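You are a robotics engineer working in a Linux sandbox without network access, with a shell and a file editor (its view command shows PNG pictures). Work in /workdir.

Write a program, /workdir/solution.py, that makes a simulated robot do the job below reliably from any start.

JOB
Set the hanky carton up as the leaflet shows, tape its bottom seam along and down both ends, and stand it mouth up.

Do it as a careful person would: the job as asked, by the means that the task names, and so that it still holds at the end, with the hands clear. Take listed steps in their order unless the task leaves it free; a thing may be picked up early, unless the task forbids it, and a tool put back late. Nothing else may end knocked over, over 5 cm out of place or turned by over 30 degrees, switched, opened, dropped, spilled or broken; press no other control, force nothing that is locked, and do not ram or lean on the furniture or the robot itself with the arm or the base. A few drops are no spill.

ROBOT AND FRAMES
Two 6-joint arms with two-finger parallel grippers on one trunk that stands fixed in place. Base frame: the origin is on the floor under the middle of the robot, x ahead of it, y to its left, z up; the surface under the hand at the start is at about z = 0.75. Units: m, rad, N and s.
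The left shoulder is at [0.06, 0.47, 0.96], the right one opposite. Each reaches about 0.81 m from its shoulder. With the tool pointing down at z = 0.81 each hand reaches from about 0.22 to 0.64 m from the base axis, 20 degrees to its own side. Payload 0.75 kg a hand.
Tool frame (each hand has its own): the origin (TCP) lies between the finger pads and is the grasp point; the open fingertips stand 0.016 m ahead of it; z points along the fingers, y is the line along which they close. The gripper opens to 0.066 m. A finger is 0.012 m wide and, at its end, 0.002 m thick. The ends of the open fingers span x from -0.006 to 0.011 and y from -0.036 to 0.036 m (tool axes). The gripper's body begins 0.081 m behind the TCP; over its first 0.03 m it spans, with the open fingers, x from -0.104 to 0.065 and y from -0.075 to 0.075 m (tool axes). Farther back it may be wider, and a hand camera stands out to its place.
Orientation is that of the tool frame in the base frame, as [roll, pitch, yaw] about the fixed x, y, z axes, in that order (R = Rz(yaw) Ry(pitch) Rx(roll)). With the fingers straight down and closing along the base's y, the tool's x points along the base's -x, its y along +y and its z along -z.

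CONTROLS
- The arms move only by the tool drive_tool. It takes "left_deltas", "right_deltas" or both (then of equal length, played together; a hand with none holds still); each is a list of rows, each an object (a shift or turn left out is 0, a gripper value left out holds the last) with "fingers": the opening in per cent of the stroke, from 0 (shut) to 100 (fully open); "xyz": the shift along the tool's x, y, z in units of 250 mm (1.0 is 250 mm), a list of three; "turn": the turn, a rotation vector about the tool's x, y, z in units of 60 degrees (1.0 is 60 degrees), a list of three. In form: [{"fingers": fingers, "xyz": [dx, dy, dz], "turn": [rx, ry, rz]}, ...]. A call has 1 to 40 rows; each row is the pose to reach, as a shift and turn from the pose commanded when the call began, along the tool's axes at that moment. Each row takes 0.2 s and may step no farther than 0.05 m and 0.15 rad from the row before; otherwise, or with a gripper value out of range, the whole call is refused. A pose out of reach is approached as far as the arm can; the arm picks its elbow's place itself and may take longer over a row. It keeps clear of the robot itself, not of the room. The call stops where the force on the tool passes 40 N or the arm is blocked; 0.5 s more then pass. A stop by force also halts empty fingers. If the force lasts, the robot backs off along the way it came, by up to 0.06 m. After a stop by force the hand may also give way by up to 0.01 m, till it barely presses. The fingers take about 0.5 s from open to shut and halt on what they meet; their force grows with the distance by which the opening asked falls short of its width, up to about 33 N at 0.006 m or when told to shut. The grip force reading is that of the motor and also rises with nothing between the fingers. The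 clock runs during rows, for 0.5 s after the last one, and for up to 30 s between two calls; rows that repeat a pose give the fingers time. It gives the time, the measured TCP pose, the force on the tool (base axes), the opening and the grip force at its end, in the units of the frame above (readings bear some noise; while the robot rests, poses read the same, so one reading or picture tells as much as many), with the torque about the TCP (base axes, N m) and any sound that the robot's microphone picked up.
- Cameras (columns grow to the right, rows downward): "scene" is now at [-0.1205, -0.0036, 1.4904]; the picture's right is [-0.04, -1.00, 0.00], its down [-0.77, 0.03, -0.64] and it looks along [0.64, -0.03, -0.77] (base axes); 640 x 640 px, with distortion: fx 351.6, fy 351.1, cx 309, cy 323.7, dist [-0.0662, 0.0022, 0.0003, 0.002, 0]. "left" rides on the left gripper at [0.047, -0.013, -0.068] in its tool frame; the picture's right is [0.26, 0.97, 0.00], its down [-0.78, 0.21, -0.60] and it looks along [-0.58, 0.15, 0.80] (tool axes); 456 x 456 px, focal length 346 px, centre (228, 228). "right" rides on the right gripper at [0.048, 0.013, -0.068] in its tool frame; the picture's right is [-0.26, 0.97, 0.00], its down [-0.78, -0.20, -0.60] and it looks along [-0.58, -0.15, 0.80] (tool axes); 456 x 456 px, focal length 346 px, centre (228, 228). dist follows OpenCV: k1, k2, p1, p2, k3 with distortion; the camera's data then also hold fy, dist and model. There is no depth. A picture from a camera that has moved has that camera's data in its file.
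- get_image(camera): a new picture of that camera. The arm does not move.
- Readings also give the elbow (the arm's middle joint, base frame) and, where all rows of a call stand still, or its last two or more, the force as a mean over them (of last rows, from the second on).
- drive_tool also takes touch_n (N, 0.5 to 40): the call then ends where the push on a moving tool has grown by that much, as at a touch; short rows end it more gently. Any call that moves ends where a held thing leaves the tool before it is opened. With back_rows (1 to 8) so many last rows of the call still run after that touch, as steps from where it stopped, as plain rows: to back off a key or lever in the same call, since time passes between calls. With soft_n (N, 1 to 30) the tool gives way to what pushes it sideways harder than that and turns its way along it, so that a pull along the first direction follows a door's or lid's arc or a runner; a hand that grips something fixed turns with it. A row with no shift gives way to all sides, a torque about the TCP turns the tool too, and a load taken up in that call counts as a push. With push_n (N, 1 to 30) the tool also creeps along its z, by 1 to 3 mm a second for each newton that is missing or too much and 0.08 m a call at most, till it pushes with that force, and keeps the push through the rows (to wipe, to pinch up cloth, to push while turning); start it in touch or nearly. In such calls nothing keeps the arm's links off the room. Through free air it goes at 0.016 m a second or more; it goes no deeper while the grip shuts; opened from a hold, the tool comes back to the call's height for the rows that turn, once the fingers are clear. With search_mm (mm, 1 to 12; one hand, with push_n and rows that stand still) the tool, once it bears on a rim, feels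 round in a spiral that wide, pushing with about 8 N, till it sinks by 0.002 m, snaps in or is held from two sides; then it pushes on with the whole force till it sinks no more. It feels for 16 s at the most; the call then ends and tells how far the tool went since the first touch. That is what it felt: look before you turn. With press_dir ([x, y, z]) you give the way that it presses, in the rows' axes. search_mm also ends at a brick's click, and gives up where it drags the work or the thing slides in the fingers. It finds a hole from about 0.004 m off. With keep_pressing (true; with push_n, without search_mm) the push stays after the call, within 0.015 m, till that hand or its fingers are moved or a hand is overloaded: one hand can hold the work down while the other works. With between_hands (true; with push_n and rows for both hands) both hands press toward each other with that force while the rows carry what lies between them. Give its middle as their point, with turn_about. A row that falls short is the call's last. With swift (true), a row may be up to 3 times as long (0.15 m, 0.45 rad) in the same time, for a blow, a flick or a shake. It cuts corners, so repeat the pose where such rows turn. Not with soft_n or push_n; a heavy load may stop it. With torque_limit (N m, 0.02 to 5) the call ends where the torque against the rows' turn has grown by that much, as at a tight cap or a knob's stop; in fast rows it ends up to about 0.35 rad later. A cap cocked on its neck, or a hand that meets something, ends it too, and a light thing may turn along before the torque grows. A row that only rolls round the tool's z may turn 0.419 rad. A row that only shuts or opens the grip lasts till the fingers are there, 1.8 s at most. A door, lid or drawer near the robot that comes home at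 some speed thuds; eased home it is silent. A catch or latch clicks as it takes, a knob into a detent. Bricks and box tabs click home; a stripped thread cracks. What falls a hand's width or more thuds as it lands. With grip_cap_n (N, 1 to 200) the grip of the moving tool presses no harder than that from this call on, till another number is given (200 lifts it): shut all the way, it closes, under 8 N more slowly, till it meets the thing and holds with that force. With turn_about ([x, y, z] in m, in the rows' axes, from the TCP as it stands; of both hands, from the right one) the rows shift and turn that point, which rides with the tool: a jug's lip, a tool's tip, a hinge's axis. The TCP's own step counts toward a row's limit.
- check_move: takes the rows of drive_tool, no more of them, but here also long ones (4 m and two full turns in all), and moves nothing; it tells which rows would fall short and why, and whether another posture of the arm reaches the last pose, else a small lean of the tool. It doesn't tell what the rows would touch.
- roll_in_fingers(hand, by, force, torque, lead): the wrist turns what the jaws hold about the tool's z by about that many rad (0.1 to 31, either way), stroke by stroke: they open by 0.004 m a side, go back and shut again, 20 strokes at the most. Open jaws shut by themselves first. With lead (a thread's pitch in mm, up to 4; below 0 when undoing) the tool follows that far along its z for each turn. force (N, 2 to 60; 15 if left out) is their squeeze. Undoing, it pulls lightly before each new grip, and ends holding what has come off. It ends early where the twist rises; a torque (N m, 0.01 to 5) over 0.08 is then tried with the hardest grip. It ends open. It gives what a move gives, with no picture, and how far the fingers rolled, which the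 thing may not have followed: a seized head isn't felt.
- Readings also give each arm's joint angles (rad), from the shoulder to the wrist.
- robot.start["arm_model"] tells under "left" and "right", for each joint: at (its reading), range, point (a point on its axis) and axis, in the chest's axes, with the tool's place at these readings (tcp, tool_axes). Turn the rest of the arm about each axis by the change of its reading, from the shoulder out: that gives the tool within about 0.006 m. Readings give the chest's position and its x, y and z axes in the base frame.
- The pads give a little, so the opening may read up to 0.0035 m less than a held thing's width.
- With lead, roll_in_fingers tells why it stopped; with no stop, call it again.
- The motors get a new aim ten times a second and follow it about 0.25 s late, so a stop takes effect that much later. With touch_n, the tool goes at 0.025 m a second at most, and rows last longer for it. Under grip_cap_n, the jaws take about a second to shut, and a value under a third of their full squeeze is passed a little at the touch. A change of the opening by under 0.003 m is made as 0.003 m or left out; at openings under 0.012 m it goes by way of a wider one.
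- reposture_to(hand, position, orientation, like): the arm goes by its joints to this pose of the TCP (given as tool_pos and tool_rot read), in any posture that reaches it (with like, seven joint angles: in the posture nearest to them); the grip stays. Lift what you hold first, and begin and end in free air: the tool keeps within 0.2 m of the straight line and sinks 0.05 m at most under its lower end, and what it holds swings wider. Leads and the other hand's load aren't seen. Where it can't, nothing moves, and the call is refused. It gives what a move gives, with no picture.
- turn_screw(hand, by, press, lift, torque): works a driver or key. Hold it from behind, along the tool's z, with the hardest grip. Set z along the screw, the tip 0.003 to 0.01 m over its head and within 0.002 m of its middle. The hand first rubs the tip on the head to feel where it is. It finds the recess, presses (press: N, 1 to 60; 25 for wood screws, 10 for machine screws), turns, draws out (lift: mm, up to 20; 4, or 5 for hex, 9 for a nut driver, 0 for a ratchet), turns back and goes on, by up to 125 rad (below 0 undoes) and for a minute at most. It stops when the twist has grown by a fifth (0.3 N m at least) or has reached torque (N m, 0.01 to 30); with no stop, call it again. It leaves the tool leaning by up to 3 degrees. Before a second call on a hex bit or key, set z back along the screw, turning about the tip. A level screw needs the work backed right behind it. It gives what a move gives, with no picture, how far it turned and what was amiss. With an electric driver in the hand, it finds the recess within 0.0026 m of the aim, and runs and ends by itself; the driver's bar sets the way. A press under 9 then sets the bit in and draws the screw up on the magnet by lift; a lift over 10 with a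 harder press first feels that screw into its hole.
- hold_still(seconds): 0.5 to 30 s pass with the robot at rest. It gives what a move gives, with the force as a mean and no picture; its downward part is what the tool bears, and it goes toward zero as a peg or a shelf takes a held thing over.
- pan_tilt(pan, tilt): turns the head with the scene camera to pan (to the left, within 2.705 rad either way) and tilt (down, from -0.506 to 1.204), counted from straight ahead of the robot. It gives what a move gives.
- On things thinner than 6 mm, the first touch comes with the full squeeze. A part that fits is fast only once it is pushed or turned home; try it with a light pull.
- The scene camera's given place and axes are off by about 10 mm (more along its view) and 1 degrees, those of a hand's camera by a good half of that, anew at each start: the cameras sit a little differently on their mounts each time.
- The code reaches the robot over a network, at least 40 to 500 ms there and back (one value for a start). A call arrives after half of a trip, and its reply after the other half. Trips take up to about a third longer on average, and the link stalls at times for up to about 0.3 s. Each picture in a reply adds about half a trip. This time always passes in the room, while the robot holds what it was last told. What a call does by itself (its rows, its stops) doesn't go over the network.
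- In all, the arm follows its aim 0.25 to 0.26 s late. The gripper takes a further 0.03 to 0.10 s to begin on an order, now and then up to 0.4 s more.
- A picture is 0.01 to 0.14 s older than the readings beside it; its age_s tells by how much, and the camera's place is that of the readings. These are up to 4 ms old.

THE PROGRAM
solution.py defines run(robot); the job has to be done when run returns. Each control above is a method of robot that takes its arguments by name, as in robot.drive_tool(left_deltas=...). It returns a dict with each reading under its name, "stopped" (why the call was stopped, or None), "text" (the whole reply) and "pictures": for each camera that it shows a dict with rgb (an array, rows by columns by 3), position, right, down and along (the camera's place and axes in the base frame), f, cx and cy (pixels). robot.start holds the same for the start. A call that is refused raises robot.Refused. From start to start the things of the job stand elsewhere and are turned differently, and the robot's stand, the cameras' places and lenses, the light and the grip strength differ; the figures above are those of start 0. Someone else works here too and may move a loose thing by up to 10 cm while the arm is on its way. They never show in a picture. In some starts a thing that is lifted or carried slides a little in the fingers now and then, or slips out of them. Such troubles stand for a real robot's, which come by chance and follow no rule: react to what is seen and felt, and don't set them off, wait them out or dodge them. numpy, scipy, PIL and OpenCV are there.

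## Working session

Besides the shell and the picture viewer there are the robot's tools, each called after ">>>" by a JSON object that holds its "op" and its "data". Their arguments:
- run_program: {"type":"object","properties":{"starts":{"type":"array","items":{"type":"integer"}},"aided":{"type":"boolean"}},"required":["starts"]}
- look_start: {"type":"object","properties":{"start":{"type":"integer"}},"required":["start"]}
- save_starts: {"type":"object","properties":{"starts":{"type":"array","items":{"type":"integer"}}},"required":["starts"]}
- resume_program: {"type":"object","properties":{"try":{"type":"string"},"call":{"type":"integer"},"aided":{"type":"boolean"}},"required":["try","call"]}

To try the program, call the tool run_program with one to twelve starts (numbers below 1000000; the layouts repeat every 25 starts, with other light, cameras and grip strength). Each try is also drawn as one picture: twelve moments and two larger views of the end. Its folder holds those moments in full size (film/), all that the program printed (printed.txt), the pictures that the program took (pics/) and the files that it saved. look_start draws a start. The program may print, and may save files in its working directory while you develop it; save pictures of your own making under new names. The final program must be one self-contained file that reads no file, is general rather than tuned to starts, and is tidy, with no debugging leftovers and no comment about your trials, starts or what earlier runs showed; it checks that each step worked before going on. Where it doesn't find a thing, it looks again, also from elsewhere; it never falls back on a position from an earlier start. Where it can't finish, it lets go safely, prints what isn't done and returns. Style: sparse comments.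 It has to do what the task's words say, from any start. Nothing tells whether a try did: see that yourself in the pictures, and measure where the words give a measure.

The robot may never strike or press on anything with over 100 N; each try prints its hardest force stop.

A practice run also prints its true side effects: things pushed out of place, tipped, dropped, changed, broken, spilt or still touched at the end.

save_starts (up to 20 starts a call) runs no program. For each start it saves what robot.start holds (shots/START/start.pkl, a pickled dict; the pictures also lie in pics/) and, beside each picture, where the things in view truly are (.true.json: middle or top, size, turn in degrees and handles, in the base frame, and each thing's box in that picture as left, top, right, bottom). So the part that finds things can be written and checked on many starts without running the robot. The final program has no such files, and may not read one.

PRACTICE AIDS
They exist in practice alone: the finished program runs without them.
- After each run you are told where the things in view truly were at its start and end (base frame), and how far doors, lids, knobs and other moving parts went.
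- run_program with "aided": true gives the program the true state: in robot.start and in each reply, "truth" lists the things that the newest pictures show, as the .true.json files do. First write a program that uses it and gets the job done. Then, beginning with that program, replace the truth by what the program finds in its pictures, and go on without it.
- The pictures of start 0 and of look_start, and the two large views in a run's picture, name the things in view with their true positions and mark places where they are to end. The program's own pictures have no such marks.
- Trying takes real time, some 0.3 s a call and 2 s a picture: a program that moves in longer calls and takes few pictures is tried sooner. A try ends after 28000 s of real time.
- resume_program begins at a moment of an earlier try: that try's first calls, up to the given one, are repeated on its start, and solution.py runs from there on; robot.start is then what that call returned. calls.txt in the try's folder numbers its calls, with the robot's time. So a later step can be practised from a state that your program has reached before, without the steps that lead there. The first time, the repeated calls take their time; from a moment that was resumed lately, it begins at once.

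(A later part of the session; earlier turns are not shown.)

View /workdir/v/a.png

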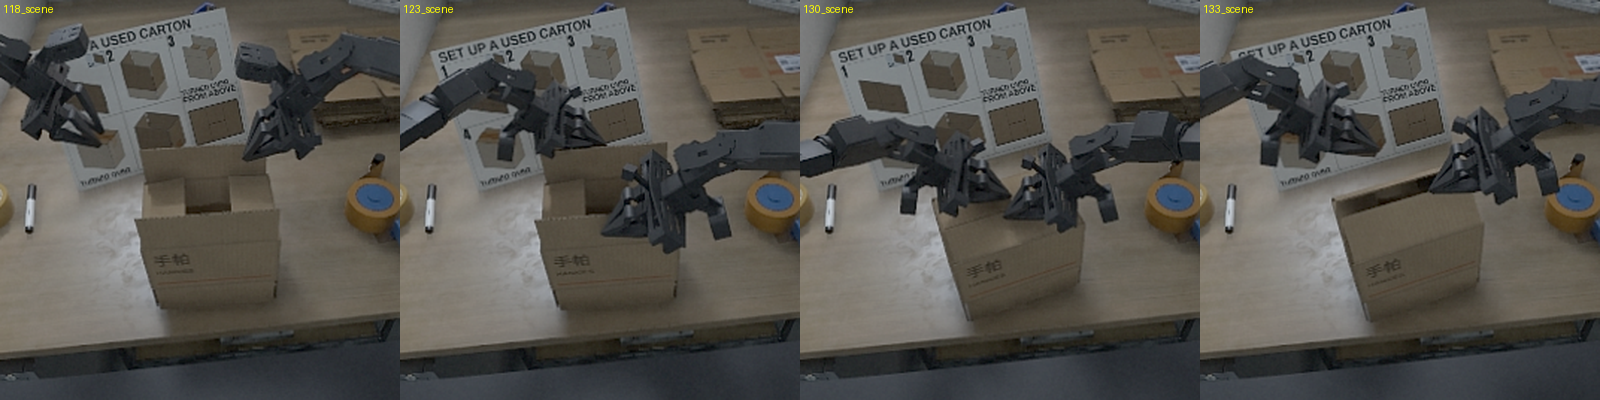

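```bash
cd /workdir; ls; ls f m src; wc -l f/*.py m/*.py; cat f/00_head.py
```

```text
L
__pycache__
ba.py
build.py
design.py
dry.py
f
fitk.py
fitm.py
lib.py
lst.py
m
mk.sh
mock.py
mont.py
ov.py
pics
runs
shots
show.py
solution.py
src
start0
t.py
v
vis.py
f:
00_head.py
10_rig.py
50_open.py
55_fold.py
dev.py

m:
a.py
b.py
c.py

src:
base.py
e1.py
e10.py
e11.py
e12.py
e13.py
e2.py
e3.py
e4.py
e5.py
e6.py
e7.py
e8.py
e9.py
kin.py
srv.py
  203 f/00_head.py
  202 f/10_rig.py
   49 f/50_open.py
   78 f/55_fold.py
   56 f/dev.py
    7 m/a.py
   11 m/b.py
   13 m/c.py
  619 total
import itertools

import cv2
import numpy as np
from scipy.sparse import coo_matrix
from scipy.sparse.csgraph import connected_components
from scipy.spatial.transform import Rotation

X, Y, Z = np.eye(3)
HANDS = ('left', 'right')
SIDE = {'left': -1, 'right': 1}
TABLE = 0.75
OPEN = 0.066
TIP = 0.016
SHOULDER = {'left': np.array([0.06, 0.47, 0.96]), 'right': np.array([0.06, -0.47, 0.96])}
LIMITS = np.array([[-3.05, 3.05], [-1.81, 1.22], [0.2, 3.1], [-3.05, 3.05], [-1.83, 2.19], [-3.05, 3.05]])
CHAIN = ((2, (0, 0, 0)), (1, (0.06, 0, 0.3)), (1, (0, 0, 0.2)), (2, (0, 0, 0.1)), (1, (0, 0, 0.105)), (2, (0, 0, 0.095)))
STIFFNESS = np.array([80, 110, 110, 52, 100, 11])
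FRICTION, SAG = np.radians([[0.1, 0.75, 0.4, 0.22, 0.25, 0.25], [0, -0.37, -0.12, 0, 0, 0]])
rad = np.radians
norm = np.linalg.norm


class Trouble(Exception):
    pass


# ---------------------------------------------------------------- geometry

def unit(v):
    return np.asarray(v, float) / norm(v)


def rot(v):
    return cv2.Rodrigues(np.array(v, float))[0]


def rvec(R):
    return Rotation.from_matrix(R).as_rotvec()


def wrap(a):
    return (a + np.pi) % (2 * np.pi) - np.pi


def heading(a):
    return np.array([np.cos(a), np.sin(a), 0])


def frame(z, x):
    z = unit(z)
    x = unit(x - z * (z @ x))
    return np.array([x, np.cross(z, x), z]).T


def fk(hand, q):
    p, R, points, axes = SHOULDER[hand], np.eye(3), [], []
    for (axis, link), angle in zip(CHAIN, q):
        a = Z * SIDE[hand] if axis == 2 else Y
        points.append(p)
        axes.append(R @ a)
        R = R @ rot(a * angle)
        p = p + R @ link
    return p, R, np.c_[np.cross(axes, p - np.array(points)), axes].T


def postures(hand, p, R):
    """Both wrist solutions for a tool pose, and the reach that is left."""
    s, upper, crook = SIDE[hand], np.hypot(0.06, 0.3), np.arctan2(0.06, 0.3)
    w = p - 0.2 * R[:, 2] - SHOULDER[hand]
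    bend = np.arccos(np.clip((w @ w - upper ** 2 - 0.09) / (0.6 * upper), -1, 1))
    waist = np.arctan2(w[1], w[0])
    lift = np.arctan2(np.hypot(w[0], w[1]), w[2]) - np.arctan2(0.3 * np.sin(bend), upper + 0.3 * np.cos(bend)) - crook
    M = (rot(Z * waist) @ rot(Y * (lift + bend + crook))).T @ R
    a, b, c = s * np.arctan2(M[1, 2], M[0, 2]), np.arccos(np.clip(M[2, 2], -1, 1)), s * np.arctan2(M[2, 1], -M[2, 0])
    arm = [s * waist, lift, bend + crook]
    return np.array([arm + [a, b, c], arm + [wrap(a + np.pi), -b, wrap(c + np.pi)]]), upper + 0.3 - norm(w)


def ik(hand, p, R, near):
    return min(postures(hand, p, R)[0], key=lambda q: np.abs(wrap(q - near))[3:] @ [3, 1, 1])


def allowed(q, margin=0.08):
    return np.all(q > LIMITS[:, 0] + margin) and np.all(q < LIMITS[:, 1] - margin)


def between(a, b, step=0.04, turn=0.12, n=None):
    shift, spin = b[0] - a[0], rvec(b[1] @ a[1].T)
    n = n or int(max(1, np.ceil(norm(shift) / step), np.ceil(norm(spin) / turn)))
    return [(a[0] + shift * k / n, rot(spin * k / n) @ a[1]) for k in range(1, n + 1)]


# ---------------------------------------------------------------- cameras

class View:
    """A picture with its camera; R's columns are right, down and along."""

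    def __init__(self, data, name, q=None):
        self.name, self.q, self.rgb = name, q, np.asarray(data['rgb'], np.uint8)
        self.K = np.array([[data['f'], 0, data['cx'] - 0.5], [0, data.get('fy', data['f']), data['cy'] - 0.5], [0, 0, 1]])
        self.dist = np.array(data.get('dist', np.zeros(5)), float)
        self.p = self.told_p = np.array(data['position'], float)
        self.R = self.told_R = Rotation.from_matrix(np.array([data[k] for k in ('right', 'down', 'along')]).T).as_matrix()

    def correct(self, error):
        p, R = self.told_p, self.told_R
        if self.q is not None:
            p0, R0, _ = fk(self.name, self.q)
            p1, R1, _ = fk(self.name, self.q + error[6:])
            p, R = p1 + R1 @ R0.T @ (p - p0), R1 @ R0.T @ R
        self.p, self.R = p + R @ error[:3], R @ rot(error[3:6])
        return self

    def local_rays(self, uv):
        xy = cv2.undistortPoints(np.array(uv, float).reshape(-1, 1, 2), self.K, self.dist)[:, 0]
        rays = np.c_[xy, np.ones(len(xy))]
        return rays / norm(rays, axis=1, keepdims=True)

    def project(self, points):
        d = (np.asarray(points) - self.p) @ self.R
        depth = np.maximum(d[..., 2], 0.4 * norm(d, axis=-1))
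        x, y = d[..., 0] / depth, d[..., 1] / depth
        k1, k2, p1, p2, k3 = self.dist
        r = x * x + y * y
        s = 1 + r * (k1 + r * (k2 + r * k3))
        x, y = x * s + 2 * p1 * x * y + p2 * (r + 2 * x * x), y * s + p1 * (r + 2 * y * y) + 2 * p2 * x * y
        uv = np.stack([self.K[0, 0] * x + self.K[0, 2], self.K[1, 1] * y + self.K[1, 2]], -1)
        return np.where((depth == d[..., 2])[..., None], uv, -1e4)


def finger_mask(views):
    """True where a hand's own open fingers don't hide the room."""
    bright = np.percentile([v.rgb.max(2) for v in views], 75, axis=0)
    return cv2.erode((bright > 0.62 * np.median(bright)).astype(np.uint8), np.ones((15, 15)))


def features(view, mask):
    grey = cv2.GaussianBlur(cv2.cvtColor(view.rgb, cv2.COLOR_RGB2GRAY), (0, 0), 0.6)
    grey = np.clip(grey * (200 / np.percentile(grey, 95)), 0, 255).astype(np.uint8)
    points, codes = cv2.SIFT_create(1500, contrastThreshold=0.015).detectAndCompute(grey, mask)
    if len(points) < 2:
        return np.zeros((0, 3)), None
    return view.local_rays(np.array([k.pt for k in points]) - 0.25), np.sqrt(codes / codes.sum(1, keepdims=True))


def tracks(views):
    """Spots seen in several views: for each sighting its view, its spot and its ray."""
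    masks = {h: finger_mask([v for v in views if v.name == h]) for h in HANDS}
    found = [features(v, masks.get(v.name)) for v in views]
    first = np.cumsum([0] + [len(rays) for rays, _ in found])
    links = [np.zeros((2, 0), int)]
    for i, j in itertools.combinations([k for k, f in enumerate(found) if len(f[0]) > 20], 2):
        likeness = found[i][1] @ found[j][1].T
        second, best = np.sqrt(np.maximum(2 - 2 * np.partition(likeness, -2, axis=1)[:, -2:], 0)).T
        a = np.flatnonzero(best < 0.75 * second)
        b = likeness.argmax(1)[a]
        if len(a) >= 12:
            u, w = found[i][0][a], found[j][0][b]
            _, good = cv2.findEssentialMat(u[:, :2] / u[:, 2:], w[:, :2] / w[:, 2:], np.eye(3), cv2.RANSAC, 0.999, 0.003)
            if good is not None and np.count_nonzero(good) >= 10:
                links.append(np.array([a + first[i], b + first[j]])[:, good.ravel() > 0])
    links = np.hstack(links)
    spot = connected_components(coo_matrix((np.ones(links.shape[1]), links), (first[-1],) * 2), directed=False)[1]
    view = np.repeat(np.arange(len(views)), np.diff(first))
    _, which, count = np.unique(spot * len(views) + view, return_inverse=True, return_counts=True)
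    keep = count[which] == 1
    keep &= np.bincount(spot, keep)[spot] >= 3
    return view[keep], np.unique(spot[keep], return_inverse=True)[1], np.vstack([f[0] for f in found])[keep]


def fit_errors(views):
    """Joint offsets and camera mount errors that make all views of the room agree."""
    view, spot, local = tracks(views)
    gather = coo_matrix((np.ones(len(spot)), (spot, np.arange(len(spot))))).tocsr()
    mount = [0.005] * 3 + [0.008] * 3
    spread = np.r_[np.tile(mount + [0.025, 0.002, 0.002, 0.06, 0.035, 0.04], 2), [0.01] * 3 + [0.02] * 3]
    split = lambda x: {'left': x[:12], 'right': x[12:24], 'scene': x[24:]}

    def misses(x, weight):
        for v in views:
            v.correct(split(x)[v.name])
        eyes = np.array([v.p for v in views])[view]
        rays = np.einsum('nij,nj->ni', np.array([v.R for v in views])[view], local)
        M = (np.eye(3) - rays[:, :, None] * rays[:, None]) * weight[:, None, None]
        A = (gather @ M.reshape(-1, 9)).reshape(-1, 3, 3) + 1e-9 * np.eye(3)
        d = np.linalg.solve(A, (gather @ np.einsum('nij,nj->ni', M, eyes))[..., None])[spot, :, 0] - eyes
        far = np.maximum((d * rays).sum(1), 0.01)
        return 350 * np.cross(rays, d) / far[:, None], far

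    x, weight = np.zeros(30), np.ones(len(spot))
    for scale in np.maximum(25 * 0.72 ** np.arange(18), 0.6):
        for _ in range(2):
            e, far = misses(x, weight)
            trust = (far > 0.08) / (1 + (e ** 2).sum(1) / scale ** 2) + 1e-6
            weight = trust / np.maximum(far, 0.08) ** 2
        e = misses(x, weight)[0].ravel()
        J = np.array([misses(x + d, weight)[0].ravel() - e for d in 1e-6 * np.eye(30)]).T / 1e-6
        weighted = J.T * np.repeat(trust, 3) / (2 * scale) ** 2
        H = weighted @ J + np.diag(spread ** -2)
        x = x - np.linalg.solve(H, weighted @ e + x / spread ** 2)
    agree = np.bincount(view, norm(misses(x, weight)[0], axis=1) < 1, len(views))
    return split(x), agree, split(np.sqrt(np.diag(np.linalg.inv(H))))
```

```bash
cd /workdir; cat f/10_rig.py f/50_open.py f/55_fold.py
```

```text
# ---------------------------------------------------------------- the robot

SURVEY = {'left': [[0.4, 0.3, 1.4, 0.6, 1.4, 0.3], [0.8, -0.1, 2.2, 1.0, 0.5, 0.1], [0.8, -0.4, 2.3, -0.9, 0.4, 0.6],
                   [0.9, 0.1, 1.4, -1.0, 1.6, -0.2], [1.2, -0.1, 2.0, -1.1, 1.2, -0.9], [1.0, 0.0, 1.6, -0.9, 0.9, -1.9],
                   [0.5, -0.8, 2.3, -0.5, 0.4, -2.4], [0.2, 0.0, 1.4, 0.9, 1.7, -0.4]],
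          'right': [[1.1, -0.4, 2.2, -0.4, 0.6, 1.4], [0.9, -0.05, 2.1, -0.3, 0.6, 1.0], [1.0, 0.0, 1.8, -1.1, 0.9, -1.9],
                    [0.2, -0.9, 2.4, 0.0, 0.4, -1.6], [0.3, 0.4, 1.3, 0.6, 1.6, -0.6], [0.7, -0.1, 2.3, 2.1, 0.7, -0.8],
                    [0.5, 0.4, 2.0, 2.3, 1.4, -0.4], [0.1, 0.2, 2.5, 2.1, 1.2, 0.4]]}
PARKED = np.array([0.15, -0.05, 1.45, 0.3, 1.5, 0.0])


def displaced(hand, pose, q, offsets):
    p0, R0, _ = fk(hand, q)
    p1, R1, _ = fk(hand, q + offsets)
    return pose[0] + p1 - p0, R1 @ R0.T @ pose[1]


def joint_step(hand, q, shift, spin):
    J = fk(hand, q)[2] * np.c_[[1, 1, 1, 0.2, 0.2, 0.2]]
    return J.T @ np.linalg.solve(J @ J.T + 3e-4 * np.eye(6), np.r_[shift, 0.2 * spin])


def thinned(hand, path):
    """Tool poses along a fine joint path, one for each row."""
    poses, out, last = [fk(hand, q)[:2] for q in path], [], 0
    for k in range(1, len(path) - 1):
        a, b = poses[last], poses[k + 1]
        if norm(b[0] - a[0]) > 0.04 or norm(rvec(b[1] @ a[1].T)) > 0.13 or np.abs(path[k + 1] - path[last]).max() > 0.18:
            out.append(poses[k])
            last = k
    return out + poses[-1:]


class Rig:
    """Both arms, moved and read in true base coordinates."""

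    def __init__(self, robot):
        self.robot, self.reply = robot, robot.start
        self.error = {'left': np.zeros(12), 'right': np.zeros(12), 'scene': np.zeros(6)}
        self.sent = {h: self.told(h) for h in HANDS}
        self.aim, self.trim, self.push, self.drag = {}, {}, {}, {}
        self.relax(*HANDS)

    def told(self, hand):
        return np.array(self.reply[hand + '_tool_pos']), Rotation.from_euler('xyz', self.reply[hand + '_tool_rot']).as_matrix()

    def told_joints(self, hand):
        return np.delete(self.reply[hand + '_joint angles'], 2)

    def joints(self, hand):
        return self.told_joints(hand) + self.error[hand][6:]

    def pose(self, hand):
        return displaced(hand, self.told(hand), self.told_joints(hand), self.error[hand][6:])

    def force(self, hand):
        return np.array(self.reply[hand + '_force'])

    def width(self, hand):
        return self.reply[hand + '_width']

    def look(self, camera):
        data = self.robot.get_image(camera=camera)['pictures'][camera]
        return View(data, camera, self.told_joints(camera) if camera in HANDS else None).correct(self.error[camera])

    def wait(self, seconds):
        self.reply = self.robot.hold_still(seconds=seconds)

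    def drive(self, paths, grip=None, push=None, **options):
        """Plays a list of poses for each hand while its push changes to the given force; False if it did not get through."""
        n, told = max(map(len, paths.values())), {}
        for h, path in paths.items():
            forces = np.linspace(self.push[h], (push or {}).get(h, np.zeros(3)), n + 1)[1:]
            last, told[h], self.push[h] = ik(h, *self.aim[h], self.joints(h)), [self.sent[h]], forces[-1]
            for pose, force in zip(path + path[-1:] * (n - len(path)), forces):
                q = ik(h, *pose, last)
                self.drag[h] = np.clip(self.drag[h] + wrap(q - last) / 0.006, -1, 1)
                self.trim[h] = self.trim[h] * np.exp(-norm(fk(h, last)[0] - pose[0]) / 0.05)
                lead = self.trim[h] + SAG + FRICTION * self.drag[h] + force @ fk(h, q)[2][:3] / STIFFNESS
                told[h].append(displaced(h, pose, q, lead - self.error[h][6:]))
                last = q
        rows = {h: [] for h in paths}
        for k in range(n):
            parts = max(len(between(*told[h][k:k + 2], 0.048, 0.145)) for h in paths)
            for h in paths:
                rows[h] += between(*told[h][k:k + 2], n=parts)
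        for k in range(0, len(next(iter(rows.values()))), 40):
            if not self.send({h: r[k:k + 40] for h, r in rows.items()}, grip, options):
                self.relax(*paths)
                return False
        self.aim.update({h: path[-1] for h, path in paths.items()})
        return True

    def send(self, rows, grip, options):
        deltas = {}
        for h, poses in rows.items():
            p0, R0 = self.sent[h]
            width = grip.get(h) if isinstance(grip, dict) else grip
            fingers = {} if width is None else {'fingers': float(np.clip(100 * width / OPEN, 0, 100))}
            deltas[h + '_deltas'] = [{'xyz': ((p - p0) @ R0 / 0.25).tolist(), 'turn': (rvec(R0.T @ R) / rad(60)).tolist(), **fingers}
                                     for p, R in poses]
        self.reply = self.robot.drive_tool(**deltas, **options)
        short = 'out of reach' in self.reply['text']
        for h, poses in rows.items():
            if not short and not self.reply['stopped']:
                self.sent[h] = poses[-1]
            elif 'touch_n' in options and not short:
                line = [s for a, b in zip([self.sent[h]] + poses, poses) for s in between(a, b, 0.001)]
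                self.sent[h] = min(line, key=lambda s: norm(s[0] - self.told(h)[0]))
            else:
                self.sent[h] = self.told(h)
        return not short and not self.reply['stopped']

    def move(self, ways, grip=None, step=0.04, passes=0, **options):
        """Straight moves through the given poses, the hands in step; the soft joints' lag is trimmed out, except along a push."""
        ways = {h: [self.aim[h]] + (w if isinstance(w, list) else [w]) for h, w in ways.items()}
        paths = {h: [] for h in ways}
        for k in range(max(map(len, ways.values())) - 1):
            legs = {h: (w[min(k, len(w) - 1)], w[min(k + 1, len(w) - 1)]) for h, w in ways.items()}
            n = max(len(between(*leg, step)) for leg in legs.values())
            for h, leg in legs.items():
                paths[h] += between(*leg, n=n)
        while self.drive(paths, grip, **options):
            worst = 0
            for h in ways:
                (p, R), force = self.pose(h), self.push[h]
                lag = self.aim[h][0] - p
                lag -= force * (lag @ force) / (force @ force + 1e-6)
                change = joint_step(h, self.joints(h), lag, rvec(self.aim[h][1] @ R.T))
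                self.drag[h] = np.clip(self.drag[h] + change / 0.01, -1, 1)
                self.trim[h], worst = np.clip(self.trim[h] + 0.7 * change, -0.05, 0.05), max(worst, norm(lag))
            passes -= 1
            if passes < 0 or worst < 0.002:
                return True
            paths = {h: [self.aim[h]] for h in ways}
        return False

    def by(self, hand, shift):
        return self.aim[hand][0] + shift, self.aim[hand][1]

    def relax(self, *hands):
        for h in hands:
            self.aim[h], self.push[h] = self.pose(h), np.zeros(3)
            self.trim[h], self.drag[h] = np.zeros((2, 6))

    def grip(self, hand, width, **options):
        self.reply = self.robot.drive_tool(**{hand + '_deltas': [{'fingers': 100 * width / OPEN}]}, **options)
        return self.width(hand)

    def posture(self, hand, pose, bend=None):
        """The joints for a pose that are nearest to the present ones; bend picks the wrist's side."""
        now = self.joints(hand)
        return min(postures(hand, *pose)[0], key=lambda q: np.abs(q - now)[3:] @ [2.5, 1, 0.7] + 20 * (not allowed(q))
                   + 10 * (bend is not None and bend * q[4] < 0))

    def swing(self, goals, grip=None, via=None):
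        """Free moves to postures or poses: the wrist goes by its joints, the tool along a line through the via points."""
        paths, ends = {}, {}
        for h, goal in goals.items():
            start = ik(h, *self.aim[h], self.joints(h))
            ends[h] = self.posture(h, goal) if isinstance(goal, tuple) else np.array(goal, float)
            line = np.array([self.aim[h][0], *(via or {}).get(h, []), fk(h, ends[h])[0]])
            gone = np.r_[0, np.cumsum(norm(np.diff(line, axis=0), axis=1) + 1e-6)]
            q, fine = start, [start]
            for t in np.linspace(0, 1, 161)[1:-1]:
                q = np.r_[q[:3], (start + t * (ends[h] - start))[3:]]
                for _ in range(2):
                    p, _, J = fk(h, q)
                    J = J[:3, :3]
                    q[:3] += J.T @ np.linalg.solve(J @ J.T + 1e-4 * np.eye(3), [np.interp(t * gone[-1], gone, c) for c in line.T] - p)
                fine.append(q)
            paths[h], self.trim[h] = thinned(h, fine + [ends[h]]), np.zeros(6)
        self.drive(paths, grip)
        if self.reply['stopped']:
            raise Trouble('an arm met something on its way')
        for h, q in ends.items():
            if np.abs(self.joints(h) - q).max() > 0.6 or norm(self.pose(h)[0] - paths[h][-1][0]) > 0.04:
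                self.reposture(h, q)

    def reposture(self, hand, q):
        told = q - self.error[hand][6:]
        p, R, _ = fk(hand, told)
        self.reply = self.robot.reposture_to(hand=hand, position=p.tolist(), like=np.insert(told, 2, 0).tolist(),
                                             orientation=Rotation.from_matrix(R).as_euler('xyz').tolist())
        self.sent[hand], self.aim[hand], self.trim[hand] = (p, R), fk(hand, q)[:2], np.zeros(6)

    def park(self, *hands):
        self.swing({h: PARKED for h in hands}, via={h: [np.r_[self.aim[h][0][:2], max(1.06, self.aim[h][0][2])]] for h in hands})

    def calibrate(self):
        self.reply = self.robot.pan_tilt(pan=-0.1, tilt=0.9)
        views = []
        for left, right in zip(*SURVEY.values()):
            self.swing({'left': left, 'right': right}, OPEN)
            views += [self.look(h) for h in HANDS]
        self.park(*HANDS)
        views.append(self.look('scene'))
        self.error, agree, doubt = fit_errors(views)
        self.relax(*HANDS)
        return views


# ---------------------------------------------------------------- opening the tube

LONG, SHORT, HIGH, FLAP = 0.21, 0.14, 0.11, 0.07


def tool(tip, R, point=(0, 0, TIP)):
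    return tip - R @ point, R


def diagonal(angle):
    return np.sqrt(LONG ** 2 + SHORT ** 2 + 2 * LONG * SHORT * np.cos(angle))


def squeeze_open(rig, centre, u):
    """Squeezes the two folds together until the tube is bent past square, so that it springs back to square."""
    edge = (-0.0045, 0, 0.012)

    def hands(span, height, tilts):
        return {h: tool(centre + SIDE[h] * u * span / 2 + Z * z, frame(-Z - SIDE[h] * u * np.tan(rad(t)), SIDE[h] * u), edge)
                for h, z, t in zip(HANDS, height, tilts)}

    def squeeze(ways, force, down=0, **options):
        line = unit(np.subtract(*[ways[h][0] + ways[h][1] @ edge for h in HANDS]))
        rig.move(ways, push={h: SIDE[h] * force * line - down * Z for h in HANDS}, **options)
        span = norm(np.subtract(*[p + R @ edge for p, R in map(rig.pose, HANDS)]))
        return span

    def tube(angle, slope, tilts):
        span = diagonal(rad(angle))
        rise = np.arcsin(SHORT * np.sin(rad(angle)) / span) - rad(slope)
        left = 0.015 + LONG * np.sin(rad(slope))
        return hands(span * np.cos(rise), (left, left + span * np.sin(rise)), tilts)

    rig.swing(hands(0.39, (0.05, 0.05), (14, 14)), OPEN)
    rig.move(hands(0.39, (0.02, 0.02), (14, 14)), passes=1)
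    rig.move(hands(0.385, (0.011, 0.011), (14, 14)), step=0.005)
    squeeze(hands(0.35, (0.008, 0.008), (14, 14)), 2, 1, step=0.006)
    squeeze(hands(0.35, (0.008, 0.008), (14, 14)), 11)
    flat = squeeze(hands(0.35, (0.075, 0.08), (14, 12)), 14, step=0.012)
    for tilts, force in (((22, 12), 16), ((27, 12), 17), ((30, 12), 19), ((30, 16), 21), ((30, 19), 21), ((30, 22), 21)):
        if squeeze(hands(0.35, (0.075, 0.08), tilts), force) < flat - 0.003:
            break
    for angle, slope, tilts in ((45, 17, (28, 16)), (60, 21, (28, 19)), (75, 26, (30, 21)), (95, 33, (36, 21)), (115, 39, (43, 21)), (135, 42, (50, 21))):
        squeeze(tube(angle, slope, tilts), 14, step=0.008)
    for angle, slope, tilts, force in ((122, 32, (50, 28), 7), (110, 20, (50, 36), 4), (98, 8, (48, 42), 2)):
        squeeze(tube(angle, slope, tilts), force, step=0.01)
    rig.move({h: rig.by(h, SIDE[h] * 0.05 * u + 0.02 * Z) for h in HANDS}, step=0.015)


# ---------------------------------------------------------------- standing it up and folding

def stand_up(rig, centre, u, place, along):
    """Pinches the lying tube's upper bottom flap and stands the tube on its top flaps."""
    v = np.cross(Z, u)
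    R = frame(v * np.cos(rad(38)) - u * np.sin(rad(38)), u)
    reach = -(HIGH / 2 + FLAP - 0.022) * v + 0.03 * u + (SHORT / 2 + 0.0015) * Z
    p = centre + reach
    before = (p - 0.06 * R[:, 2], R)
    rig.swing({'right': rig.posture('right', before, -1)}, 0.05, {'right': [before[0] + 0.06 * u - 0.02 * v + 0.1 * Z]})
    rig.move({'right': (p, R)}, step=0.02, passes=1)
    rig.grip('right', 0)
    rig.move({'right': (p + 0.05 * Z, R)})
    turn = np.array([along, -Z, np.cross(Z, along)]).T @ np.array([u, v, Z])
    end = place + (HIGH / 2 + FLAP + 0.004) * Z + turn @ reach
    high = (end + 0.04 * Z, turn @ R)
    rig.swing({'right': rig.posture('right', high, 1)}, via={'right': [p + 0.13 * Z, (p + end) / 2 + 0.11 * Z]})
    rig.move({'right': (end + 0.015 * Z, turn @ R)})
    rig.move({'right': (end, turn @ R)}, step=0.008)


def fold_short(rig, hand, place, u):
    """Bends a short flap in well past square, starting next to the wall that the other hand holds."""
    out, v = SIDE[hand] * u, np.cross(Z, u)
    hinge = place + out * (LONG / 2 + 0.003) + Z * (FLAP + HIGH - 0.003)

    def pose(angle, lean, yaw, r, aside):
        a, e, y = rad([angle, lean, yaw])
        tip = hinge + r * (Z * np.cos(a) - out * np.sin(a)) + aside * v
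        return tool(tip, frame((v * np.sin(y) - out * np.cos(y)) * np.cos(e) - Z * np.sin(e), -Z), (0.004, 0, TIP))

    start = pose(-35, 30, 22, 0.062, 0.05)
    rig.swing({hand: start}, 0, {hand: [start[0] + 0.02 * out + 0.08 * Z]})
    rig.move({hand: pose(-12, 30, 22, 0.055, 0.054)}, passes=1)
    for k in ((12, 30, 22, 0.055, 0.055), (30, 32, 22, 0.054, 0.054), (50, 36, 22, 0.052, 0.05), (80, 44, 20, 0.048, 0.035),
              (110, 54, 10, 0.042, 0.02), (135, 63, 0, 0.038, 0.015), (148, 67, 0, 0.038, 0.015)):
        rig.move({hand: pose(*k)}, step=0.01)
    rig.wait(2)
    rig.move({hand: [pose(90, 58, 0, 0.045, 0.015), pose(25, 50, 0, 0.1, 0.015)]}, step=0.025)


def hold_back(rig, hand, place, u):
    v = np.cross(Z, u)
    R = frame(-Z * np.cos(rad(38)) - SIDE[hand] * u * np.sin(rad(38)), SIDE[hand] * u)
    p = place + SIDE[hand] * 0.04 * u + (SHORT / 2 + 0.0015) * v + (2 * FLAP + HIGH - 0.022) * Z
    rig.move({hand: (p + 0.05 * Z + SIDE[hand] * 0.02 * u, R)}, 0.05)
    rig.move({hand: (p, R)}, step=0.02, passes=1)
    rig.grip(hand, 0)


def let_go(rig, hand, u):
    rig.grip(hand, 0.03)
    rig.relax(hand)
    rig.move({hand: [rig.by(hand, 0.05 * Z + SIDE[hand] * 0.04 * u), rig.by(hand, 0.07 * Z + SIDE[hand] * 0.12 * u)]})


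def fold_long(rig, place, u):
    v = np.cross(Z, u)

    def poses(angle, r, back=0):
        a, out = rad(angle), {}
        for h in HANDS:
            side = -SIDE[h] * v
            tip = place + side * (SHORT / 2 + 0.005) + Z * (FLAP + HIGH + 0.002) + r * (Z * np.cos(a) - side * np.sin(a)) + SIDE[h] * back * u
            out[h] = tool(tip, frame(-SIDE[h] * u * np.cos(rad(42)) - Z * np.sin(rad(42)), Z))
        return out

    above = poses(-18, 0.11, 0.04)
    rig.swing(above, 0)
    rig.move(poses(-25, 0.055), passes=1)
    rig.look('scene')
    for angle in (0, 20, 40, 60, 78, 92):
        rig.move(poses(angle, 0.05), step=0.01)
    rig.look('scene')
    rig.wait(2)
    rig.move({h: [poses(45, 0.05)[h], poses(15, 0.09, 0.04)[h]] for h in HANDS}, step=0.02)
```

```bash
cd /workdir; cat f/dev.py m/b.py build.py lib.py show.py L dry.py
```

```text
import pickle, builtins, sys
np.set_printoptions(precision=3, suppress=True, linewidth=200)
_log = open('log.txt', 'w'); TRUTH = {}; SNAP = {}; VIEWS = []; RIG = [None]; QUIET = [False]; NOTE = {}
def log(*a): builtins.print(*a, file=_log, flush=True)
def mm(v): return '[' + ' '.join(f'{x*1000:.0f}' for x in v) + ']'
class Spy:
    def __init__(s, robot, n): s.r = robot; s.n = n; s.start = robot.start; s.Refused = robot.Refused; s.note(robot.start)
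    def note(s, r):
        for t in r.get('truth', None) or []: TRUTH[t['name']] = t
    def __getattr__(s, name):
        def call(**k):
            g = RIG[0]
            if g: NOTE['_q'] = {h: g.told_joints(h) for h in HANDS}; SNAP[s.n] = pickle.dumps((g.error, g.sent, g.aim, g.trim, NOTE, TRUTH, g.push, g.drag))
            s.n += 1; r = getattr(s.r, name)(**k); s.note(r)
            extra = [l for l in r['text'].split('\n') if not l.startswith(('time_s', 'left_', 'right_', 'chest', 'head')) and 'joints allow' not in l and 'stops so far' not in l]
            if name != 'get_image' and (extra or r['stopped']): log('  !!', s.n, name, ' | '.join(e[:60 if 'touch_n' in k else 260] for e in extra))
            return r
        return call
def angles():
    d = {n.replace('hanky carton ', '').replace('bottom', 'B').replace('top', 'T').replace(' flap', '').replace(' ', ''): t['now'] for n, t in TRUTH.items() if 'hanky' in n and 'now' in t}
    t = TRUTH.get('hanky carton')
    if not t: return ''
    return f"W={d.get('leftwall',0):.0f} " + ' '.join(f'{k[0]+k[-1]}={d[k]:.0f}' for k in sorted(d, key=lambda k: k[-1] + k[0]) if abs(d[k]) > 2 and 'wall' not in k) + f" {mm(t['centre'])} {t['yaw']:.0f}/{t['tilt']}"
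def state(g, hands, tag):
    if not QUIET[0]: log(g.robot.n, f"{g.reply['time_s']:.0f}s", tag, *[f"{h[0]}{mm(g.pose(h)[0])} e{mm(g.pose(h)[0]-g.aim[h][0])} F{mm(g.force(h)/1000)}" + (f' w{g.width(h)*1000:.0f}' if tag != 'm' else '') for h in hands], angles())
def _wrap(name, hands, tag):
    f = getattr(Rig, name)
    def w(g, *a, **k):
        r = f(g, *a, **k); state(g, hands(a), tag); return r
    setattr(Rig, name, w)
_wrap('move', lambda a: a[0], 'm'); _wrap('swing', lambda a: a[0], 'sw'); _wrap('grip', lambda a: a[:1], 'g'); _wrap('wait', lambda a: [], 'wait')
REC = []
_send = Rig.send
def send(g, rows, grip, options):
    r = _send(g, rows, grip, options); REC.append((g.robot.n, {k: v for k, v in g.reply.items() if k not in ('pictures', 'truth', 'text')}, dict(g.sent), list(rows))); return r
Rig.send = send
_look = Rig.look
def look(g, cam):
    v = _look(g, cam); VIEWS.append((g.robot.n, dict(v.__dict__), dict(TRUTH), {h: (g.pose(h), g.width(h)) for h in HANDS})); return v
Rig.look = look
_init = Rig.__init__
def init(g, robot):
    _init(g, Spy(robot, RESUME[0] if RESUME else 0)); RIG[0] = g
    if RESUME:
        g.error, g.sent, g.aim, tr, n, t, *pu = pickle.loads(RESUME[1]); g.trim = tr if pu else g.trim; g.push = pu[0] if pu else g.push; g.drag = pu[1] if len(pu) > 1 else g.drag; NOTE.update(n); TRUTH.update({**t, **TRUTH})
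Rig.__init__ = init
def true_box():
    t = TRUTH['hanky carton']; u = heading(rad(t['yaw']))
    return (np.array(t['centre']) + TRUTH['hanky carton back wall']['centre']) / 2, u, np.cross(Z, u)
def run(robot):
    try: main(robot)
    finally:
        g = RIG[0]; NOTE['_q'] = {h: g.told_joints(h) for h in HANDS}; SNAP[g.robot.n] = pickle.dumps((g.error, g.sent, g.aim, g.trim, NOTE, TRUTH, g.push, g.drag))
        pickle.dump(SNAP, open('snap.pkl', 'wb')); pickle.dump(VIEWS, open('views.pkl', 'wb')); pickle.dump(REC, open('rec.pkl', 'wb'))
PL,AL=np.array([0.40,0,TABLE]),heading(rad(-92))
def standing():
    if TRUTH['hanky carton']['tilt']<10: return PL,AL
    t=TRUTH['hanky carton back wall']; u=heading(rad(TRUTH['hanky carton']['yaw'])); c=np.array(t['centre'])-0.0715*np.cross(Z,u); c[2]=TABLE; return c,u
def main(robot):
    g=Rig(robot); g.look('scene')
    c,u=standing()
    fold_short(g,'left',c,u); let_go(g,'right',u); c,u=standing()
    hold_back(g,'left',c,u)
    fold_short(g,'right',c,u); let_go(g,'left',u); g.look('scene')
    fold_long(g,*standing()); g.look('scene'); g.wait(2)
import sys,glob,pickle,py_compile
# build.py main.py [try call]
src=''.join(open(f).read() for f in sorted(glob.glob('f/[0-8]*.py')))
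res=None
if len(sys.argv)>2:
    res=(int(sys.argv[3]),pickle.load(open(glob.glob(f'runs/{sys.argv[2]}*')[0]+'/snap.pkl','rb'))[int(sys.argv[3])])
open('solution.py','w').write(src+f'\nRESUME={res!r}\n'+open('f/dev.py').read()+'\n'+open(sys.argv[1]).read()); py_compile.compile('solution.py',doraise=True)
import glob,pickle,sys
exec(''.join(open(f).read() for f in sorted(glob.glob('/workdir/f/[0-8]*.py'))))
np.set_printoptions(precision=3,suppress=True,linewidth=200)
def views(run):
    d=sorted(glob.glob('runs/*'))[-1] if run=='last' else glob.glob(f'runs/{run}*')[0]
    out=[]
    for n,vd,T,H in pickle.load(open(d+'/views.pkl','rb')):
        v=View.__new__(View); v.__dict__.update(vd); v.n,v.T,v.H=n,T,H; out.append(v)
    return out
def crop(v,P,r,S=500,lines=(),gain=None):
    x,y=v.project(np.array(P)); k=S/(2*r)
    M=np.array([[k,0,S/2-k*x],[0,k,S/2-k*y]])
    im=cv2.warpAffine(v.rgb,M,(S,S),flags=cv2.INTER_CUBIC)
    g=gain or 235/np.percentile(v.rgb,99)
    im=(255*np.clip(im*g/255,0,1)**0.7).astype(np.uint8)
    for L in lines:
        uv=v.project(np.array(L))*k+M[:,2]
        cv2.polylines(im,[np.round(uv*16).astype(np.int32)],False,(255,0,0),1,cv2.LINE_AA,4)
    cv2.putText(im,str(v.n),(3,14),0,0.5,(255,255,0),1)
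    return im
def save(ims,cols,f='v/a.png'):
    h=max(i.shape[0] for i in ims); w=max(i.shape[1] for i in ims)
    ims=[np.pad(i,((0,h-i.shape[0]),(0,w-i.shape[1]),(0,0))) for i in ims]
    while len(ims)%cols: ims.append(np.zeros_like(ims[0]))
    cv2.imwrite(f,np.vstack([np.hstack(ims[i:i+cols]) for i in range(0,len(ims),cols)])[...,::-1])
import sys,glob
from mont import *
# usage: show.py run pattern cols size [first last]
run=sorted(glob.glob('runs/*'))[-1] if sys.argv[1]=='last' else glob.glob(f'runs/{sys.argv[1]}*')[0]
fs=[f for f in sorted(glob.glob(f'{run}/pics/*.png')) if not f.split('/')[-1].startswith('000') and (sys.argv[2]=='all' or any(k in f.split('/')[-1] for k in sys.argv[2].split(',')))]
cols=int(sys.argv[3]); S=int(sys.argv[4])
if len(sys.argv)>5: fs=fs[int(sys.argv[5]):(int(sys.argv[6]) if len(sys.argv)>6 else None)]
import json
ims=[]
for f in fs:
    im=bright(Image.open(f))
    if 'scene' in f:
        import vis, numpy as np
        c=vis.load(f); x,y=vis.proj(c,np.array([0.42,0,0.9])); r=int(c['f']*0.42); im=im.crop((int(x)-r,int(y)-r,int(x)+r,int(y)+r))
    else: im=im.rotate(180)
    ims.append(im.resize((S,S),Image.LANCZOS))
montage(ims,cols,'v/a.png',[f.split('/')[-1][:-4] for f in fs]); print(run,len(fs))
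#!/bin/bash
d=$(ls -d /workdir/runs/* | tail -${1:-1} | head -1); echo $d; cat $d/log.txt; grep -A12 Traceback $d/printed.txt
# dry run of solution.py from the snapshot it embeds
from mock import *
src=open('/workdir/solution.py').read(); G={}
exec([l for l in src.split('\n') if l.startswith('RESUME=')][0],G)
if G['RESUME'] is None: dry(from_start(int(sys.argv[1]) if len(sys.argv)>1 else 6))
else:
    err,sent,aim,tr,note,T,*pu=pickle.loads(G['RESUME'][1])
    L={}; exec(open('/workdir/f/00_head.py').read(),L)
    q={h:(note['_q'][h] if '_q' in note else L['ik'](h,*sent[h],np.array([0.15,-0.05,1.45,0.3,1.5,0.0]))) for h in sent}
    dry(Mock(q,list(T.values())))
```

```bash
cd /workdir; cat src/e9.py src/e10.py src/e11.py; ls runs; ls runs/014* runs/014*/pics; cat runs/014*/printed.txt | cut -c1-300 | tail -30
```

```text
ROLLER=np.array([0.1055,-0.060,0.0])
def gun_axes(phi,travel):
    t=unit(travel); gz=np.cross(Z,t)*1.0
    gx=-t*np.cos(phi)+Z*np.sin(phi)
    return np.array([gx,np.cross(gz,gx),gz]).T
def run(robot):
    b=Bot(robot)
    b.pic('scene')
    c,u,v=carton_frame(b)
    t=np.radians(30+8)
    Rg=frame([np.sin(t),0,-np.cos(t)],y=[0,1,0]); pg=np.array([-0.080,-0.026,-0.004])
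    def tool(O,G): return O+G@pg,G@Rg
    def gun():
        p,R=b.pose('right'); G=R@Rg.T; O=p-G@pg; g=b.T['blue tape gun']
        print('   gun pred centre',(O+G@[-0.035,-0.0095,0]).round(3),'handle',(O+G@[-0.1287,-0.0258,0]).round(3),'true',g['centre'],g.get('handles'),g['yaw'],g['tilt'],[n for n in b.T if 'tape' in n])
    tr=-v
    def at(roller,phi,**kw):
        G=gun_axes(np.radians(phi),tr); p,R=tool(roller-G@ROLLER,G); return b.go('right',p,R,**kw)
    b.by('right',0.05*Z)
    for phi,dz,S in ((300,0.03,c+0.1*u+0.05*v),(250,0.03,c+0.1*u+0.02*v)):
        at(S+0.07*Z,phi)
        b.by('right',-0.08*Z,touch_n=3); gun()
        b.by('right',-dz*Z); b.pic('left'); gun()
        for k in range(2):
            b.by('right',0.035*tr,step=0.008); b.pic('left'); gun()
        b.by('right',(dz+0.04)*Z,step=0.01); b.pic('left'); b.pic('scene'); gun()
ROLLER=np.array([0.1055,-0.060,0.0])
def gun_axes(phi,travel):
    t=unit(travel); gz=np.cross(Z,t)*1.0
    gx=-t*np.cos(phi)+Z*np.sin(phi)
    return np.array([gx,np.cross(gz,gx),gz]).T
def run(robot):
    b=Bot(robot)
    b.pic('scene')
    c,u,v=carton_frame(b)
    t=np.radians(30+8)
    Rg=frame([np.sin(t),0,-np.cos(t)],y=[0,1,0]); pg=np.array([-0.080,-0.026,-0.004])
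    def tool(O,G): return O+G@pg,G@Rg
    def gun():
        p,R=b.pose('right'); G=R@Rg.T; O=p-G@pg; g=b.T['blue tape gun']
        print('   gun pred centre',(O+G@[-0.035,-0.0095,0]).round(3),'handle',(O+G@[-0.1287,-0.0258,0]).round(3),'true',g['centre'],g.get('handles'),g['yaw'],g['tilt'],[n for n in b.T if 'tape' in n])
    tr=-v
    def at(roller,phi,**kw):
        G=gun_axes(np.radians(phi),tr); p,R=tool(roller-G@ROLLER,G); return b.go('right',p,R,**kw)
    b.play({'right':b.path('right',[(b.cmd['right'][0]+0.07*Z,None)]),'left':b.path('left',[(b.cmd['left'][0]+0.04*Z,None),cam_pose('left',c-0.33*u-0.03*v+0.13*Z,c-0.1*u-0.03*v+0.02*Z,up=u)],f=0.066)})
    for phi,dz,S in ((290,0.02,c-0.105*u+0.01*v),):
        at(S+0.07*Z,phi); b.pic('left')
        b.by('right',-0.08*Z,touch_n=3); gun()
        b.by('right',-dz*Z); b.pic('left'); gun()
        for k in range(3):
            b.by('right',0.03*tr,step=0.008); b.pic('left'); gun(); angles(b)
        b.by('right',(dz+0.04)*Z,step=0.01); b.pic('left'); b.pic('scene'); gun()
def run(robot):
    b=Bot(robot); b.showq=True
    b.pic('scene')
    t=b.T['hanky carton']; u=rz(np.radians(t['yaw']))[:,0]; v=np.cross(Z,u)
    C=(np.array(t['centre'])+b.T['hanky carton back wall']['centre'])/2
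    S={'left':-1,'right':1}
    def both(way,f=None,**kw):
        P={}
        for h in HANDS: P[h]=b.path(h,way(S[h],h),f)
        return b.play(P,**kw)
    R0=lambda s: frame(-s*u,x=-Z)
    both(lambda s,h:[(C+s*0.2*u+0.08*Z,None),(C+s*0.17*u+0.05*Z,R0(s)),(C+s*0.145*u+0.025*Z,R0(s))],0.066)
    b.pic('scene')
    both(lambda s,h:[(C+s*0.10*u+0.025*Z,None)]); angles(b)
    both(lambda s,h:[(C+s*0.10*u+0.14*Z,None)]); angles(b)
    Q=rot(-u*np.pi/2)
    D=np.array([0.42,0,0.875]); u2=np.array([0,-1.,0]); Y=rz(np.radians(-90-t['yaw']))
    both(lambda s,h:[(D+s*0.10*u2+0.09*Z+Y@Q@(0.025*Z),Y@Q@R0(s))]); b.pic('scene'); angles(b)
    both(lambda s,h:[(b.cmd[h][0]-0.095*Z,None)]); angles(b)
    both(lambda s,h:[(b.cmd[h][0]+s*0.06*u2,None)]); b.pic('scene'); angles(b)
    t=b.T['hanky carton']; u=rz(np.radians(t['yaw']))[:,0]
    C=(np.array(t['centre'])+b.T['hanky carton back wall']['centre'])/2
    H=lambda s: C+s*0.105*u+0.052*Z
    def tool(s,a,e,r=0.05):
        a=np.radians(a); e=np.radians(e); R=frame(-s*u*np.cos(e)-Z*np.sin(e),x=s*u*np.sin(e)-Z*np.cos(e))
        return H(s)+r*(Z*np.cos(a)-s*u*np.sin(a))-0.016*R[:,2],R
    both(lambda s,h:[(H(s)+s*0.07*u+0.07*Z,tool(s,0,30)[1]),tool(s,-20,30)],0.03)
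    for a,e in ((30,35),(60,50),(90,60)):
        both(lambda s,h:[tool(s,a,e)]); angles(b)
    b.pic('scene')
    both(lambda s,h:[tool(s,60,60),tool(s,10,50)]); angles(b)
    both(lambda s,h:[tool(s,60,60),tool(s,90,65),tool(s,120,70)]); angles(b)
    both(lambda s,h:[tool(s,145,80)]); angles(b); b.pic('scene')
    both(lambda s,h:[tool(s,100,70),tool(s,50,60),(H(s)+s*0.08*u+0.12*Z,None)]); b.pic('scene'); angles(b)
003_start1
004_start1
005_start6
006_start6
007_start6
008_start6
009_start6
010_start6
011_start6
012_start6
013_start6
014_start6
015_start6
016_start6
017_start6
018_start11
018_start3
018_start6
019_start6
020_start6
021_start6
022_start6
023_start6
024_start6
025_start6
026_start6
027_start6
runs/014_start6:
calls.txt
film
film.png
log.txt
pics
printed.txt
rec.pkl
solution.py

runs/014_start6/pics:
039_scene.json
039_scene.png
040_scene.json
040_scene.png
043_left.json
043_left.png
047_left.json
047_left.png
049_left.json
049_left.png
051_left.json
051_left.png
054_left.json
054_left.png
056_left.json
056_left.png
057_scene.json
057_scene.png
```

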